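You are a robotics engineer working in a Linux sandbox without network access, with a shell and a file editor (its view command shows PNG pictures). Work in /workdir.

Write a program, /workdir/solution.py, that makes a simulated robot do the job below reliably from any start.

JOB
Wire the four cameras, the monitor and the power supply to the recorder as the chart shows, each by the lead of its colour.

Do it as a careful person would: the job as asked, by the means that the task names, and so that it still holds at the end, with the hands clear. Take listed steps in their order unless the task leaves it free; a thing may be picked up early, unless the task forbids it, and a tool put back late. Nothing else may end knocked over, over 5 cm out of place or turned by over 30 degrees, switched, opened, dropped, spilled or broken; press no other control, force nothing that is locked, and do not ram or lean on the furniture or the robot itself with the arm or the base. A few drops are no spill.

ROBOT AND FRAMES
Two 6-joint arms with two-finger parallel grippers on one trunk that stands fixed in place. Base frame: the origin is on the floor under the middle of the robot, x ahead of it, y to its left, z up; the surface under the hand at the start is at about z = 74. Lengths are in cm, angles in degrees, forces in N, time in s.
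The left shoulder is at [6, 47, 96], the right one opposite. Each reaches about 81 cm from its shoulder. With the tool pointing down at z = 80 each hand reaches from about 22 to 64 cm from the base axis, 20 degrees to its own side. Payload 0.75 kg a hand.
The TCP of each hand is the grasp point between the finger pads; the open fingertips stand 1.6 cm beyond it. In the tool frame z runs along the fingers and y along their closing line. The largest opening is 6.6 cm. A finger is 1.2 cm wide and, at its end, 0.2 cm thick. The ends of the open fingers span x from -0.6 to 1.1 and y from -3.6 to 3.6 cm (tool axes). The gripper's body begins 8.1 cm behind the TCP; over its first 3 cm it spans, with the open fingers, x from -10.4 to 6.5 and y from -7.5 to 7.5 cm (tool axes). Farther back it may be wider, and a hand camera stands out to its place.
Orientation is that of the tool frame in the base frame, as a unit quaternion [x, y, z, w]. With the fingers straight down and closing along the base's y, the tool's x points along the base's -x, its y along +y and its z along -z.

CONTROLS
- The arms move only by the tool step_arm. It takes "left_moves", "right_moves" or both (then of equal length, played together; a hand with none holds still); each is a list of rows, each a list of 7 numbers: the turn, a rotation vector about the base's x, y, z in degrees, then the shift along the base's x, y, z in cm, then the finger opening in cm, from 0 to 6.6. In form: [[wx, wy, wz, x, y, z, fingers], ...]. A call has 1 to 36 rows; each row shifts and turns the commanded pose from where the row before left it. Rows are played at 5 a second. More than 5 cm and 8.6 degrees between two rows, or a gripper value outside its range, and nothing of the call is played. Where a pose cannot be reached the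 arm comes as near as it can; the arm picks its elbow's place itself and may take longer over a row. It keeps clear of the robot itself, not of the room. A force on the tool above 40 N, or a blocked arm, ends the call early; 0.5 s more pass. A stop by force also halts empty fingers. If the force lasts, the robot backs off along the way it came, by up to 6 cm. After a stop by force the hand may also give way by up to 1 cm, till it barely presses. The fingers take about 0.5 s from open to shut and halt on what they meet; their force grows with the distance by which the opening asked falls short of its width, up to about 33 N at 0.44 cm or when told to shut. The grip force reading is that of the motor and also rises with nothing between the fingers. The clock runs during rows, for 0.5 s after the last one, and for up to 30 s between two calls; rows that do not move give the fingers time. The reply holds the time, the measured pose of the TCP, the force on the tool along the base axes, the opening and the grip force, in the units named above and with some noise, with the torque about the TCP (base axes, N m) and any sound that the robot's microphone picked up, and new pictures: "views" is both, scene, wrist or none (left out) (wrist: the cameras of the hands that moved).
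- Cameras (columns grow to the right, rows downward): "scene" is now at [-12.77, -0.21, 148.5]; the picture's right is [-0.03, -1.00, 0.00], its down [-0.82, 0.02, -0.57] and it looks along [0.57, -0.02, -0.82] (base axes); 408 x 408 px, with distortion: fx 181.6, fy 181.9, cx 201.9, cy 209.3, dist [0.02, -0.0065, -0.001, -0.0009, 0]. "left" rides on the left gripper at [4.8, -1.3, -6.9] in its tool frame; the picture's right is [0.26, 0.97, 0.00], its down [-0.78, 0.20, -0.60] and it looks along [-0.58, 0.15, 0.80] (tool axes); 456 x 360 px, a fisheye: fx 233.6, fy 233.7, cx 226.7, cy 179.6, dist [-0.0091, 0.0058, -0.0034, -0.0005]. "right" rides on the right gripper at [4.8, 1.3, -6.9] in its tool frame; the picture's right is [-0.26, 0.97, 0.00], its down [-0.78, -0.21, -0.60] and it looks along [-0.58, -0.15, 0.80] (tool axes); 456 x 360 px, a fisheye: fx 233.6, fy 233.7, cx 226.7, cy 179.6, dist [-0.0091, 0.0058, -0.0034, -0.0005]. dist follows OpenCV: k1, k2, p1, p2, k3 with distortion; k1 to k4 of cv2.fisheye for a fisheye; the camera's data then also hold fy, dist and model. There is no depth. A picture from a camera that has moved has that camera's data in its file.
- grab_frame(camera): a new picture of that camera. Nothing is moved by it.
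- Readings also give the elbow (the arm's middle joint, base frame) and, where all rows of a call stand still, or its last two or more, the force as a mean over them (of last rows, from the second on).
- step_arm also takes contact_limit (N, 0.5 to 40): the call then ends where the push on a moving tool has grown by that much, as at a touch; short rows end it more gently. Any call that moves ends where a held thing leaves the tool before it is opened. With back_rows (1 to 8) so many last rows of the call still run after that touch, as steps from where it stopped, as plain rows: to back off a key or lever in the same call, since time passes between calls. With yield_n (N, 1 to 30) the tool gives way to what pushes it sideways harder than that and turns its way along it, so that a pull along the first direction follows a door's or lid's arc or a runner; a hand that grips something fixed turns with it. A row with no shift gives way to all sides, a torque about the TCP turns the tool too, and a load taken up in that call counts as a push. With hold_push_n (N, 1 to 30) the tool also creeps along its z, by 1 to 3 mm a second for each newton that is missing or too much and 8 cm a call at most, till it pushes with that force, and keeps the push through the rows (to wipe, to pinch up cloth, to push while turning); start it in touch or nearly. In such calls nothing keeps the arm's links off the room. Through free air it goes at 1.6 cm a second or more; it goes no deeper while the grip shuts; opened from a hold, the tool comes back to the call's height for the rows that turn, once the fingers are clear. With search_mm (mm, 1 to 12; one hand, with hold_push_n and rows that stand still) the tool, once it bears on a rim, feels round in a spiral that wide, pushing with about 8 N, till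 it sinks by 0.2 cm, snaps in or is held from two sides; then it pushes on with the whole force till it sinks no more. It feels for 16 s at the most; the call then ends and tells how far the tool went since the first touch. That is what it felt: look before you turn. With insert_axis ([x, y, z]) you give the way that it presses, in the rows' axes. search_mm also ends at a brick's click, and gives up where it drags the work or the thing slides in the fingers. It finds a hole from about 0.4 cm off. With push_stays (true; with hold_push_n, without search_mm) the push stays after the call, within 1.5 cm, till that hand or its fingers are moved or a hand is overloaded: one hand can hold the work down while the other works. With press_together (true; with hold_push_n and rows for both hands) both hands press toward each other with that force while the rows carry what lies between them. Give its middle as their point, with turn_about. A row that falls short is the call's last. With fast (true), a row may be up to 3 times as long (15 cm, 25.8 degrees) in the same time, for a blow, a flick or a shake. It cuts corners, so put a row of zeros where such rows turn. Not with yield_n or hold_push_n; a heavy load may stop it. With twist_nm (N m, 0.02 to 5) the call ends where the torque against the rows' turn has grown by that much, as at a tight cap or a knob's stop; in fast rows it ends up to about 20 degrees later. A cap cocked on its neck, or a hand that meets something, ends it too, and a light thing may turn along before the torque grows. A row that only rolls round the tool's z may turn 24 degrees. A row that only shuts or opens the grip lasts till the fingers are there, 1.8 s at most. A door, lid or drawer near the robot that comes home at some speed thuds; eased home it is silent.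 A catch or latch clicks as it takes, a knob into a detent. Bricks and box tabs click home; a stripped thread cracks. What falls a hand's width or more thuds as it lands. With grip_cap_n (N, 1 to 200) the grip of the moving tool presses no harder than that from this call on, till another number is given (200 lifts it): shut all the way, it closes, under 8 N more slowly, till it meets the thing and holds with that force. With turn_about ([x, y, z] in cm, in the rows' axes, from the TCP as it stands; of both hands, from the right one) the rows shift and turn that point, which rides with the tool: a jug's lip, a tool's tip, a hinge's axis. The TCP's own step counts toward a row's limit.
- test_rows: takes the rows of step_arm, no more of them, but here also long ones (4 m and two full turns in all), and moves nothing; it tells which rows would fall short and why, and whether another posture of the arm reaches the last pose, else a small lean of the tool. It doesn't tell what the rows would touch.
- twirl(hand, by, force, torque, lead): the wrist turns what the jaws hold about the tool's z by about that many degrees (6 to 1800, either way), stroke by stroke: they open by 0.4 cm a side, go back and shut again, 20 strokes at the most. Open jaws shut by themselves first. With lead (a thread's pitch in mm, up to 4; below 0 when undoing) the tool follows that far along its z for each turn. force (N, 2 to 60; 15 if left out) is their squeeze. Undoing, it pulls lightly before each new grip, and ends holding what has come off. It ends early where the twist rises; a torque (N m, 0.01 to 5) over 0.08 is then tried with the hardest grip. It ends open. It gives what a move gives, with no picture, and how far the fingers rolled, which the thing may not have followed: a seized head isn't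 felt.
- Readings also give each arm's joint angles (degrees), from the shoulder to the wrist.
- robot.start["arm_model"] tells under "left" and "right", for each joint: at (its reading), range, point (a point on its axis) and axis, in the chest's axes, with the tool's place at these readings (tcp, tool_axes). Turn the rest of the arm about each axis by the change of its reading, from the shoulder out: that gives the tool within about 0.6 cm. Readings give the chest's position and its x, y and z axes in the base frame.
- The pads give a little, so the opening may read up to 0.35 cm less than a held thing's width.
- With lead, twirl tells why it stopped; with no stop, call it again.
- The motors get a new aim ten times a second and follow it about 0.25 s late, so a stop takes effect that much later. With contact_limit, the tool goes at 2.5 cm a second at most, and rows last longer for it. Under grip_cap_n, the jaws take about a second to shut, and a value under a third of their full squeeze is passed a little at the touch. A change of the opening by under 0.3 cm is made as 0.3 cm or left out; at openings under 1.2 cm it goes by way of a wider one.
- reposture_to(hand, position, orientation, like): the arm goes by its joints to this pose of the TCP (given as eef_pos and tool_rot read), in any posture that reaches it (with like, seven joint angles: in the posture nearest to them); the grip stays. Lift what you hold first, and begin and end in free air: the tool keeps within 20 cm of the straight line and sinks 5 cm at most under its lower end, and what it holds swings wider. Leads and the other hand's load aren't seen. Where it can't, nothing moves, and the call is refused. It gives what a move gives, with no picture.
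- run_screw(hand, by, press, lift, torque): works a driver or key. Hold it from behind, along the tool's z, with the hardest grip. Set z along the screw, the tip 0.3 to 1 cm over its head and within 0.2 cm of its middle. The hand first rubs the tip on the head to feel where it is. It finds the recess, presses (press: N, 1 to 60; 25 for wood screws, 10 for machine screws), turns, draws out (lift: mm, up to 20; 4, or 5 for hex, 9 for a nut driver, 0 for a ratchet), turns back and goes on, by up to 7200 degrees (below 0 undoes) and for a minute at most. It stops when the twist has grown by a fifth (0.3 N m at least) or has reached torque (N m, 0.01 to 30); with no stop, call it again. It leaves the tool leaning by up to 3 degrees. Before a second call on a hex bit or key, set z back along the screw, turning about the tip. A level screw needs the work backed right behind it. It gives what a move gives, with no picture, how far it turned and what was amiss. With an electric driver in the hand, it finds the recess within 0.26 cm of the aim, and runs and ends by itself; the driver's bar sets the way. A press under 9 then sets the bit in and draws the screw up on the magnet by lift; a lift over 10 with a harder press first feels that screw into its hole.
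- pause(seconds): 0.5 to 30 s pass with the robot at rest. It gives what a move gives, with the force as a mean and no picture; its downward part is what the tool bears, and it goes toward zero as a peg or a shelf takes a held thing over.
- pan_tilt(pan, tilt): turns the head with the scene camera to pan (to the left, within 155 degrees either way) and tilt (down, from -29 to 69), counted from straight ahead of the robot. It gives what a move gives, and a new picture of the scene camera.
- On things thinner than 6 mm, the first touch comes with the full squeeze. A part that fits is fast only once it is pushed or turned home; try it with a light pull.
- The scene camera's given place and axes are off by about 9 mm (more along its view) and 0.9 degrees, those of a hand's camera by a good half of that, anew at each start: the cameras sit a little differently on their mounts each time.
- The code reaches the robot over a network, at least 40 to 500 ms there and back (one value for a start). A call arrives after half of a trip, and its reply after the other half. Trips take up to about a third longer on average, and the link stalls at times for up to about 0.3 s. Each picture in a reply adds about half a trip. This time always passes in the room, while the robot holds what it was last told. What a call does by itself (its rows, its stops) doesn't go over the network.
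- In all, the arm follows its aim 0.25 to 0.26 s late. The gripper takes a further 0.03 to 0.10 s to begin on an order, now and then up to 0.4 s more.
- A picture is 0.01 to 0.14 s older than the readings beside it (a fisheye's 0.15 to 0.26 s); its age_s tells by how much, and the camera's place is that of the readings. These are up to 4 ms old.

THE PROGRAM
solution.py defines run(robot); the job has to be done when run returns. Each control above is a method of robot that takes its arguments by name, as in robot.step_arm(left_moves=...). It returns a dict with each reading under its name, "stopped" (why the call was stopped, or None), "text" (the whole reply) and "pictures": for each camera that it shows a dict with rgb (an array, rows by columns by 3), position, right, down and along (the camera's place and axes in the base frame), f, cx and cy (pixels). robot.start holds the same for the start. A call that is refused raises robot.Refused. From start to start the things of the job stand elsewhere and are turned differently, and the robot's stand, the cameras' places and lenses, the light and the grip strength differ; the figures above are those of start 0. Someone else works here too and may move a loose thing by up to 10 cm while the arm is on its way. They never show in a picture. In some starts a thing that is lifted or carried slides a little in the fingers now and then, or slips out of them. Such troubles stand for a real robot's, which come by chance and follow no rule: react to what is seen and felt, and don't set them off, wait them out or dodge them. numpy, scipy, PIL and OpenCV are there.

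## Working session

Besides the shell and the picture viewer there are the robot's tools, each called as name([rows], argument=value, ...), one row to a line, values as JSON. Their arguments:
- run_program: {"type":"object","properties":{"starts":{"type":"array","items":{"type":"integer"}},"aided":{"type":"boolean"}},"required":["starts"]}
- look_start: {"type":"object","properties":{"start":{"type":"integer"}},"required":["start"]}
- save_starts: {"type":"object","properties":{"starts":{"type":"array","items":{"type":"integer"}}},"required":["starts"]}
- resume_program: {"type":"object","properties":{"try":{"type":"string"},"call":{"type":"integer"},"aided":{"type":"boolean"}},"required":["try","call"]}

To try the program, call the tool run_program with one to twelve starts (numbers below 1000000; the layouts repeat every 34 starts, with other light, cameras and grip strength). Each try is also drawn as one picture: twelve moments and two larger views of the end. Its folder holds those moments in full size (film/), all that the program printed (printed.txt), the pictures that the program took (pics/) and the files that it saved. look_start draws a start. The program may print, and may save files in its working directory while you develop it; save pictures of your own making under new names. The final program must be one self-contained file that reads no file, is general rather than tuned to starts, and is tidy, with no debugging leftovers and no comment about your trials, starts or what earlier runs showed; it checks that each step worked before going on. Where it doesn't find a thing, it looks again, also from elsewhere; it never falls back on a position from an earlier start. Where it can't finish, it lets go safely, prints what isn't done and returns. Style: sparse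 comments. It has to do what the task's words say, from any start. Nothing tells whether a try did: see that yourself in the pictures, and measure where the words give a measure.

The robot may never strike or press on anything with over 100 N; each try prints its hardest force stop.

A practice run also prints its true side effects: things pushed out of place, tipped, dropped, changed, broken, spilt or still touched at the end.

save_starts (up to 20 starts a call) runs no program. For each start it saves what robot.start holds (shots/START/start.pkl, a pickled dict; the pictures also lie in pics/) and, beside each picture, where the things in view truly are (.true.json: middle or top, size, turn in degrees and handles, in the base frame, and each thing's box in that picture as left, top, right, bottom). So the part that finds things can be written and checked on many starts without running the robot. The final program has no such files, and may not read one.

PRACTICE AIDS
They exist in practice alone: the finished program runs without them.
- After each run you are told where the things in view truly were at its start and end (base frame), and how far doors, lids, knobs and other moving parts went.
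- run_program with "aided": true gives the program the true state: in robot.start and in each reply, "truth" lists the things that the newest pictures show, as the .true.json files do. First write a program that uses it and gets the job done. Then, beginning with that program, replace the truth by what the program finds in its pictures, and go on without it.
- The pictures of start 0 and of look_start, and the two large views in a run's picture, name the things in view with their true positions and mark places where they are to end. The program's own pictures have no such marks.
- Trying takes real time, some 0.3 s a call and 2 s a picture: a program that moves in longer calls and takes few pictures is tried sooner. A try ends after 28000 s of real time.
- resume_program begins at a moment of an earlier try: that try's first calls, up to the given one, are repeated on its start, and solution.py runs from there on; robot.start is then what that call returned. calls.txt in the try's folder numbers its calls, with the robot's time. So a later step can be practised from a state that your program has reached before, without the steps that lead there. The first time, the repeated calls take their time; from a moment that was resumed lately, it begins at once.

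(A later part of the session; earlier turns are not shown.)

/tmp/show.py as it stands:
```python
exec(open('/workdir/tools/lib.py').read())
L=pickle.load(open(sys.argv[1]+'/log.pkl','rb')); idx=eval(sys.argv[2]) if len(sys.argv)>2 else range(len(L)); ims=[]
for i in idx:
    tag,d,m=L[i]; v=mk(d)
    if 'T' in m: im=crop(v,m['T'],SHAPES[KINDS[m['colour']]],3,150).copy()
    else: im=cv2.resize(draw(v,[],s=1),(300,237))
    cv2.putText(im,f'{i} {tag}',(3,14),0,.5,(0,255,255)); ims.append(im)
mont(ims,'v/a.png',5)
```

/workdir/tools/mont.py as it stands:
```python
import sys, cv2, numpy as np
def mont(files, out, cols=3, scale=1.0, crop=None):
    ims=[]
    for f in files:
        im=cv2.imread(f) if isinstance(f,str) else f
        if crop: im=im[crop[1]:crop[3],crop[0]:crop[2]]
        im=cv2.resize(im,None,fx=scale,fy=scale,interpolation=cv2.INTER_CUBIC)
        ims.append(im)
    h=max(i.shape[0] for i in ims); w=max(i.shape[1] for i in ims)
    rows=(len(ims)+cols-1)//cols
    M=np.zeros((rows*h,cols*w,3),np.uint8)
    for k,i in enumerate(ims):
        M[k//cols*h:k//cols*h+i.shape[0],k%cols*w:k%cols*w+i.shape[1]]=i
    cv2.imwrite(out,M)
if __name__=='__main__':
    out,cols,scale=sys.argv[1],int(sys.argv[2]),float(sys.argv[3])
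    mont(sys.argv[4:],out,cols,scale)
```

```bash
cd /workdir && cat src/7_job.py tools/dbg.py tools/lib.py tools/tr.sh tools/show.py
```

```text
# ---------------------------------------------------------------- the job

WIRING = {'green': ('CAM B', 'CH 1'), 'red': ('CAM A', 'CH 2'), 'blue': ('CAM D', 'CH 3'), 'yellow': ('CAM C', 'CH 4'),
          'black': ('supply', '48 V'), 'white': ('monitor', 'VIDEO')}
CORD = 40
STIFFNESS = np.array([2.8, 2.8, 3.2, .7, .8, .7])
FRICTION = np.array([.25, 2, 1.2, .12, .28, .08])
PUSHES = (12, 18, 24, 30, 36, 42)


class Held:
    """A plug in a hand; H is its pose in the tool's frame."""

    def __init__(self, grasp, colour, G):
        self.arm, self.colour, self.shape = grasp.arm, colour, SHAPES[KINDS[colour]]
        H = inv(self.arm.tool) @ G @ facing(roll=grasp.lean)
        self.H, self.width = shifted(H, (0, -H[1, 3], 0)), self.arm.width

    @property
    def pose(self):
        return self.arm.tool @ self.H

    def check(self):
        if self.arm.width < self.width - .3:
            raise Trouble('the %s plug slipped out' % self.colour)

    def carry(self, *targets, **options):
        self.arm.move(*(T @ inv(self.H) for T in targets), **options)
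        self.check()

    def refit(self):
        """Looks how the plug sits in the fingers now."""
        view = self.arm.look()
        for sd in ((.2, .1, .2, 2, 5, 2), (.5, .15, .4, 5, 14, 4)):
            seen = Sighting(view, self.colour, self.pose, sd)
            if seen.score > .65:
                self.H = inv(self.arm.tool) @ seen.T
                return True
        return False

    def depth(self, port):
        return self.pose[0, 3] - port_pose(port)[0, 3]

    def press(self, force):
        """One short, firm push along the ports' axis. The joints are soft, so their give is added to the aim."""
        arm = self.arm
        T, J = arm.chain.forward(arm.q, True)
        axis = arm.rig.calibration.parts(arm.name)[0][:3, 0]
        lever = T[:3, :3] @ self.H[:3, 3] / 100
        torques = J[:3].T @ (force * axis) * 1.8 / np.pi + J[3:].T @ np.cross(lever, force * axis)
        ahead = np.linalg.solve(J, np.r_[axis, 0, 0, 0])
        give = (torques + FRICTION * np.clip(2 * ahead, -1, 1)) / STIFFNESS
        route = [arm.q + .3 * ahead + share * give for share in (.5, 1, 1, 1, .5, 0, 0, 0)]
        return arm.play(arm.rows(route, 0))


class Job:
    def __init__(self, rig, wiring):
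        self.rig, self.wiring = rig, wiring
        self.seated, self.active, self.failed = set(), None, []
        self.plans = {colour: np.zeros(GRID.shape[:2], np.float32) for colour in wiring}
        self.expected, self.port_strains = {}, {}

    def use(self, arm):
        """Only one hand is over the table at a time."""
        if self.active not in (None, arm):
            self.rig.park(self.active)
        self.active = arm

    def arm_for(self, y):
        return self.rig.arms[int(mapped(self.rig.calibration.parts('left')[0], (0, y, 0))[1] < 0)]

    # ---- finding plugs

    def survey(self, x, y, arm=None):
        """Looks down on the table near x, y and brings the plans up to date."""
        x, y = np.clip(x - 3, -20, -10), np.clip(y, -26, 26)
        over = lambda arm, shift: hand_pose((x, y + arm.side * shift, 17), 0, -10)
        options = [(arm.strain(over(arm, shift)) + shift / 5 + (arm is not self.active), i, shift)
                   for i, arm in enumerate(self.rig.arms) for shift in (0, 5, 10, 15)]
        _, i, shift = min(options)
        arm = self.rig.arms[i]
        self.use(arm)
        arm.go(over(arm, shift), grip=6.6, within=2.5, rest=2)
        plans, seen = plan_view(arm.look())
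        for colour, plan in self.plans.items():
            plan[seen] = plans[colour][seen]
        return seen

    def loose_plugs(self, colour):
        plan = self.plans[colour] * (GRID[..., 0] < -.3)
        return [G for score, G in boot_candidates(plan, colour, 4) if score > .55]

    def find(self, colour, port):
        """The loose plug that suits the port best, freshly seen."""
        side = np.sign(PORTS[port][1])
        if set(self.wiring[colour]) & self.seated:
            fitness = lambda G: 0
        else:
            fitness = lambda G: side * (G[1, 3] + 10 * G[1, 0])
        known = self.loose_plugs(colour)
        spot = self.expected.pop(colour, max(known, key=fitness)[:2, 3] if known else (-14, 20 * side))
        for x, y in (spot, (-17, 22 * side), (-7, 10 * side), (-17, -22 * side), (-7, -10 * side), (-7, 26), (-7, -26), (-20, 0)):
            seen = self.survey(x, y).astype(np.float32)
            found = [G for G in self.loose_plugs(colour) if plan_values(seen, G[:3, 3]) > .5 and fitness(G) >= 0]
            if found:
                return max(found, key=fitness)
        raise Trouble('no loose %s plug is in sight' % colour)

    def clutter(self, colour):
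        return np.max([plan for c, plan in self.plans.items() if c != colour], 0) * (GRID[..., 0] < -.8)

    # ---- choosing how to take one

    def port_strain(self, arm, pitch, port):
        key = (arm.name, pitch, port)
        if key not in self.port_strains:
            poses = [Grasp(arm, pitch).tool(port_pose(port, back)) for back in (-1, 5)]
            self.port_strains[key] = max(map(arm.strain, poses))
        return self.port_strains[key]

    def cost(self, grasp, G, margin=.4):
        if grasp.clearance(G, self.seated) < margin:
            return np.inf
        T = grasp.tool(G)
        strain = max(grasp.arm.strain(T), grasp.arm.strain(shifted(T, (0, 0, 6))))
        return strain / 2 + abs(grasp.lean) / 10 + 2 * self.failed.count(grasp.kind)

    def fitted(self, colour, G, arm, pitch, leans, flip=0):
        """The most upright grasp of that kind that is clear of the devices, with its cost."""
        width, clutter, away = SHAPES[KINDS[colour]].boot[1], self.clutter(colour), -np.sign(G[1, 0]) or 1
        options = [Grasp(arm, pitch, away * lean, flip, slide, width, gape)
                   for lean in leans for gape in (1.3, .8) for slide in ((-.3,) if pitch < 15 else (0, -.4, .25))]
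        options = [g for g in options if g.clearance(G, self.seated) >= .4]
        if not options:
            return np.inf, None
        extra = lambda g: 6 * g.hindrance(G, clutter) + abs(g.slide) - .3 * (g.opening - width - 1.3)
        grasp = min(options, key=lambda g: extra(g) + abs(g.lean) / 10 + 2 * self.failed.count(g.kind))
        return self.cost(grasp, G) + extra(grasp), grasp

    def direct(self, colour, G, port):
        """The best grasp with which the plug can go straight to the port, with its cost."""
        options = [(np.inf, None)]
        for arm, pitch in itertools.product(self.rig.arms, PITCHES):
            strain = self.port_strain(arm, pitch, port)
            if strain < 2.3:
                cost, grasp = self.fitted(colour, G, arm, pitch, (0, 6, 12))
                options.append((cost + 2 * strain + abs(pitch - 28) / 20, grasp))
        return min(options, key=lambda option: option[0])

    def detour(self, colour, G, port):
        """A grasp and a free spot to which the plug can be moved so that a direct grasp takes it from there."""
        options = [self.fitted(colour, G, arm, pitch, (0, 8, 16, 24, 30), flip)
                   for arm, pitch, flip in itertools.product(self.rig.arms, (5, 20, 35), (0, 180))]
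        options = sorted(((cost + grasp.flip / 180 + abs(grasp.pitch - 20) / 30, grasp) for cost, grasp in options if cost < np.inf),
                         key=lambda option: option[0])
        clutter, yaw = cv2.blur(self.clutter(colour), (25, 25)), angles(G)[0]
        anchors = [port_pose(p)[:3, 3] for p in self.wiring[colour] if p in self.seated]
        spots = [facing((x, y, .57), np.clip(yaw, -100, 100) * share)
                 for x in range(-21, -7, 2) for y in range(-30, 31, 3) for share in (1, .7)]
        spots = [S for S in spots if norm(S[:2, 3] - G[:2, 3]) > 4 and all(norm(S[:3, 3] - a) < CORD for a in anchors)]
        spots.sort(key=lambda S: norm(S[:2, 3] - G[:2, 3]) + abs(angles(S)[0] - yaw) / 6 + 40 * plan_values(clutter, S[:3, 3]))
        takers = [Grasp(arm, pitch) for arm, pitch in itertools.product(self.rig.arms, PITCHES)
                  if self.port_strain(arm, pitch, port) < 2.3]
        for S in spots:
            if any(g.clearance(S, self.seated) > 1.5 and g.arm.strain(g.tool(S)) < .8 for g in takers):
                for _, grasp in options:
                    if self.cost(Grasp(grasp.arm, grasp.pitch, 0, grasp.flip), S) < np.inf:
                        return grasp, S
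        raise Trouble('no hand can get at the %s plug' % colour)

    # ---- handling

    def pick(self, colour, G, grasp):
        arm, width = grasp.arm, SHAPES[KINDS[colour]].boot[1]
        self.use(arm)
        via = [shifted(grasp.tool(G), (0, 0, 9))]
        for height, sd in ((5, (.5, .5, .3, 8, 6, 8)), (1.8, (.3, .3, .2, 6, 5, 4))):
            arm.go(*via, shifted(grasp.tool(G), (0, 0, height)), grip=max(grasp.opening, width + 1.6 * (not grasp.lean)), rest=2, within=.6)
            seen, via = Sighting(arm.look(), colour, G, sd), []
            if seen.score < .5:
                self.plans[colour][norm(GRID - G[:3, 3], axis=2) < 2] = 0
                raise Trouble('the %s plug is not where it seemed to be' % colour)
            G = levelled(seen.T)
        if grasp.clearance(G, self.seated) < -.1:
            raise Trouble('the %s plug lies too near the devices' % colour)
        if abs(arm.grip - grasp.opening) > .35:
            arm.set_grip(grasp.opening)
        arm.go(grasp.tool(G), stride=.6, within=.17, tries=2)
        arm.set_grip(0)
        if abs(arm.width - width) > .14:
            raise Trouble('the grip on the %s plug is %.2f cm wide' % (colour, arm.width))
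        others = [P[:2, 3] for P in self.loose_plugs(colour) if norm(P[:2, 3] - G[:2, 3]) > 10]
        self.plans[colour][:] = 0
        return Held(grasp, colour, G), others

    def lift(self, held):
        """A pose above the plug, a little towards its cord and clear of the devices."""
        T = held.pose @ pose((-1, 0, 0))
        return pose((min(T[0, 3], max(T[0, 3] - 2, -6)), T[1, 3], 6.5), T[:3, :3])

    def lay(self, held, spot, *via):
        held.carry(*via, shifted(spot, (0, 0, 5)), shifted(spot, (0, 0, .3)), stride=2)
        self.expected[held.colour] = spot[:2, 3]
        self.let_go(held.arm, held.width + 1.5)

    def let_go(self, arm, opening):
        arm.set_grip(opening)
        T = arm.tool
        arm.go(shifted(T, (0, 0, 2.5)), shifted(T, (-2 * (T[0, 3] > -6), 0, max(3, 9 - T[2, 3]))), within=2, stride=2)

    def plug_in(self, held, port):
        arm, full = held.arm, held.shape.tip[0]
        held.carry(self.lift(held), shifted(port_pose(port, 5.5), (0, 0, 3)), port_pose(port, 3), stride=2, rest=2)
        axis = self.rig.calibration.parts(arm.name)[0][:3, 0]
        for attempt in range(3):
            if not held.refit():
                break
            held.carry(port_pose(port, .7), stride=.7, rest=2)
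            if not held.refit():
                break
            held.carry(port_pose(port, .2), stride=.3)
            arm.play([[0] * 7] * 3, hold_push_n=3, search_mm=4, insert_axis=axis.tolist())
            held.check()
            if held.depth(port) > full - .95:
                for force in PUSHES:
                    if 'snap' in held.press(force)['text']:
                        self.let_go(arm, held.width + 1.1)
                        self.seated.add(port)
                        return
                    held.check()
            held.carry(shifted(held.pose, (-1.5, 0, 0)), port_pose(port, 2), stride=.7, rest=2)
        self.lay(held, facing((-13, PORTS[port][1] * .9, .57)), shifted(port_pose(port, 5.5), (0, 0, 3)))
        raise Trouble('the %s plug does not go into %s' % (held.colour, port))

    def advance(self, colour, port):
        """Takes one plug to the port, or at least to a better place."""
        G = self.find(colour, port)
        cost, grasp = self.direct(colour, G, port)
        spot = None
        if cost > 9:
            grasp, spot = self.detour(colour, G, port)
        self.failed.append(grasp.kind)
        held, others = self.pick(colour, G, grasp)
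        self.failed.pop()
        if spot is not None:
            return self.lay(held, spot, self.lift(held))
        self.plug_in(held, port)
        for other in others[:1]:
            way = other - port_pose(port, 4)[:2, 3]
            self.expected[colour] = other - way * max(0, 1 - (CORD - 2) / norm(way))

    def wire(self, colour):
        for port in self.wiring[colour]:
            self.failed = []
            for _ in range(6):
                if port in self.seated:
                    break
                try:
                    self.advance(colour, port)
                except Trouble as trouble:
                    print('retrying:', trouble)
                    if self.active.tool[2, 3] < 9:
                        self.let_go(self.active, max(self.active.width + 1, 2.4) if self.active.width < 5 else 6.6)

    def run(self):
        for arm in self.rig.arms[::-1]:
            self.rig.park(arm)
        for arm in self.rig.arms:
            self.use(arm)
            self.rig.calibrate(arm)
            self.survey(-12, 20 * arm.side)
        nearness = lambda colour: max((G[0, 3] for G in self.loose_plugs(colour)), default=-30)
        for colour in sorted(self.wiring, key=nearness, reverse=True):
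            self.wire(colour)
        self.rig.park(self.active)


def run(robot):
    Job(Rig(robot), WIRING).run()


import pickle, time, traceback
np.set_printoptions(precision=2, suppress=True, linewidth=190)
LOG = []; CALLS = []; TXT = []; SPY = None
def say(*a): TXT.append('%3d %4.0f ' % (SPY.n, SPY.last.get('t', 0)) + ' '.join(str(x) for x in a))
class Spy:
    def __init__(s, robot): s.r = robot; s.start = robot.start; s.Refused = robot.Refused; s.n = 0; s.last = robot.start; s.truth = robot.start.get('truth'); CALLS.append(('start', {}, robot.start))
    def __getattr__(s, name):
        def call(**kw):
            rep = getattr(s.r, name)(**kw); s.n += 1; s.last = rep
            CALLS.append((name, kw, {k: v for k, v in rep.items() if k != 'pictures'}))
            t = [l for l in rep['text'].split('\n') if l.startswith(('heard', 'the right tool', 'the left tool'))]
            if rep.get('stopped') or t: say('   .', ' | '.join(t), (rep.get('stopped') or '')[:110])
            if rep.get('truth'): s.truth = rep['truth']
            return rep
        return call
def f6(T): return np.r_[T[:3, 3], angles(T)]
def fmt(x):
    if isinstance(x, np.ndarray) and x.shape == (4, 4): return '[%.2f %.2f %.2f | %.0f %.0f %.0f]' % tuple(f6(x))
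    if isinstance(x, Grasp): return '<%s p%d l%d f%d s%.1f o%.1f>' % (x.arm.name, x.pitch, x.lean, x.flip, x.slide, x.opening)
    if isinstance(x, Held): return 'held %.2f' % x.width
    if isinstance(x, (tuple, list)): return '(' + ' '.join(map(fmt, x)) + ')'
    if isinstance(x, np.ndarray) and x.size > 8: return '..'
    if isinstance(x, float): return '%.2f' % x
    if isinstance(x, Arm): return x.name
    return str(x)
def trace(cls, name, after=None):
    f = getattr(cls, name)
    def g(s, *a, **k):
        try: r = f(s, *a, **k)
        except Trouble as e:
            if not getattr(e, 'said', 0): say('!!', name, fmt(a), e); e.said = 1
            raise
        say(name, fmt(a), '->', after(s, r, *a) if after else fmt(r)); return r
    setattr(cls, name, g)
_look = Arm.look
def look(s, view=None):
    v = _look(s, view); d = {k: x for k, x in v.__dict__.items() if k != 'tints'}; d['rgb'] = d['rgb'].astype(np.uint8); d['clear'] = d['clear'].astype(np.uint8); d['table'] = s.table
    v.no = len(LOG); LOG.append(dict(view=d, n=SPY.n, hand=s.name, fits=[], q=s.q, read=s.read, width=s.width, mount=s.mount, truth=SPY.truth, bench=s.rig.calibration.parts('left')[0]))
    say('  view', v.no, s.name, fmt(s.tool @ DOWN), 'edges', v.edges, 'bias', s.bias); return v
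Arm.look = look
_init = Sighting.__init__
def init(s, view, colour, guess, sd, *a, **k):
    _init(s, view, colour, guess, sd, *a, **k); LOG[view.no]['fits'].append((colour, guess, sd, s.T, s.score))
    tr = ''
    c = [t for t in (SPY.truth or []) if colour in t['name'] and 'plug' in t['name']]
    if c:
        B = inv(LOG[-1]['bench']); t = min(c, key=lambda t: norm(mapped(B, t['centre']) - s.T[:3, 3])); tr = 'true %s %d %d' % (mapped(B, t['centre']).round(1), wrap(t['yaw'] + 90), t['tilt'] - 90)
    say('    fit', colour, fmt(s.T), 'score %.2f (m %.2f f %.2f s %.2f sur %.0f)' % (s.score, s.match, s.filled, s.spilt, s.surprise), tr)
Sighting.__init__ = init
for _n in ('find', 'direct', 'detour', 'pick', 'lay', 'plug_in', 'tug', 'roll_over', 'is_seated'):
    if hasattr(Job, _n): trace(Job, _n)
trace(Job, 'survey', lambda s, r, *a: '')
trace(Held, 'press', lambda s, r, *a: 'x %.2f F %s q %s' % (s.pose[0, 3] + s.shape.reach, s.arm.force, s.arm.q.round()))
_depth = Held.depth
def depth(s, port):
    d = _depth(s, port); say('depth %.2f' % d, 'tip', (mapped(s.pose, (s.shape.reach, 0, 0)) - (0, PORTS[port][1], PORT_Z))[1:]); return d
Held.depth = depth
_print = print
def print(*a): say('PRINT', *a)
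_job = Job.__init__
def jobinit(s, *a, **k):
    global JOB; JOB = s; _job(s, *a, **k)
Job.__init__ = jobinit
_run = run
def run(robot):
    global SPY; SPY = Spy(robot); t0 = time.process_time()
    try: _run(SPY)
    except Exception: say(traceback.format_exc()); _print(traceback.format_exc()[-400:])
    finally:
        _print('seated', len(JOB.seated), 'missing', sorted(set(PORTS) - set(JOB.seated)), 'troubles', sum('!!' in l for l in TXT), 'cpu %.0f' % (time.process_time() - t0))
        pickle.dump(LOG, open('log.pkl', 'wb')); pickle.dump(CALLS, open('calls.pkl', 'wb')); open('trace.txt', 'w').write('\n'.join(TXT) + '\n')
import glob, pickle, sys, time
sys.path.insert(0,'/workdir/tools')
for _f in sorted(glob.glob('/workdir/src/[1-8]_*.py')): exec(compile(open(_f).read(),_f,'exec'))
from mont import mont
np.set_printoptions(precision=2,suppress=True,linewidth=190)
def rd(r,h):
    return np.delete(np.array(r[h+'_joint angles'],float),2), pose(r[h+'_eef_pos'],Rotation.from_quat(r[h+'_tool_rot']).as_matrix())
def draw(v,P,ok=None,s=2,im=None,col=(0,255,0),gamma=1,mask=False):
    if im is None:
        a=255*(v.rgb/255)**gamma
        if mask: a=a+(1-v.clear[...,None])*np.array([0,0,60])
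        im=cv2.resize(np.clip(a,0,255).astype(np.uint8)[...,::-1],None,fx=s,fy=s,interpolation=cv2.INTER_CUBIC)
    for i,u in enumerate((v.project(P)+.5)*s-.5 if len(P) else []):
        if abs(u).max()<5000: cv2.circle(im,(int(round(u[0])),int(round(u[1]))),1 if s>1.5 else 0,col if ok is None or ok[i] else (0,0,255),-1)
    return im
def replay(path,calib=None):
    """calibrated views of a log: list of (k,hand,view,toolpose,width,n)"""
    L=pickle.load(open(path,'rb')); s=L[0][1]
    if 'arm_model' not in s: s=calib; L=[('',s)]+L
    C=Calibration(s,find_bench(View(s['pictures']['scene']))); last=dict(s); raw=[]
    for k,(tag,r) in enumerate(L):
        last.update({a:b for a,b in r.items() if a!='pictures'})
        for h in HANDS:
            if h in r.get('pictures',{}): raw.append((k,h,r['pictures'][h],*rd(last,h),last[h+'_grip_width']))
    mounts={}
    for h in HANDS:
        R=[x for x in raw if x[1]==h]; mounts[h]=find_mount([(View(x[2]),x[5]) for x in R if x[5]>3][:5],inv(R[0][4])@View(R[0][2]).stated)
    out=[]
    for rep in (0,1):
        out=[]
        for k,h,pic,q,T,w in raw:
            v=View(pic); mask_fingers(v,mounts[h],w); P,n=C.fit(v,h,q,T,mounts[h]); v.T=P@mounts[h]; out.append((k,h,v,P,w,n))
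    return C,mounts,out
def mk(d): v=View.__new__(View); v.__dict__.update(d); v.rgb=v.rgb.astype(np.float32); v.clear=v.clear.astype(np.float32); return v
def truth(st):
    import json
    return {(t['name'],tuple(t['centre'])):t for c in ('scene','left','right') for t in json.load(open(f'/workdir/shots/{st}/pics/000_{c}.true.json'))['things'] if 'plug' in t['name']}.values()
def crop(v,T,sh,s=4,half=170,ok=None,E=None,gamma=.7):
    if E is None: E=sh.edges(mapped(inv(T),v.T[:3,3]))
    im=np.pad(draw(v,mapped(T,E[:,:3]),ok,s=s,gamma=gamma),((half,half),(half,half),(0,0)))
    x,y=np.clip(v.project(T[:3,3]),0,(455,359))*s; x,y=int(x),int(y); return im[y:y+2*half,x:x+2*half]
#!/bin/sh
# compact trace
grep -v -E 'PRINT|  view |survey \(|went since|stopped in row . \(.*force on' runs/$1/trace.txt | sed -E 's/ -0 0\]/]/g; s/ 0\.60 \|/|/g; s/the commanded pose is now.*//; s/ q \[.*//' | cut -c1-${2:-150}
# show.py RUN "view numbers" [full]
exec(open('/workdir/tools/lib.py').read())
L=pickle.load(open('runs/'+sys.argv[1]+'/log.pkl','rb')); idx=eval(sys.argv[2]); ims=[]; full=len(sys.argv)>3
for i in idx:
    e=L[i]; v=mk(e['view'])
    if e['fits'] and not full:
        c,g,sd,T,sc=max(e['fits'],key=lambda f:f[4]); im=crop(v,T,SHAPES[KINDS[c]],3,150)[::-1,::-1].copy()
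    else: im=draw(v,[],s=float(sys.argv[3]) if full else .66,gamma=.8)[::-1,::-1].copy()
    cv2.putText(im,f'{i} n{e["n"]}',(3,14),0,.5,(0,255,255)); ims.append(im)
mont(ims,'v/a.png',max(1,int(1500//ims[0].shape[1])))
```

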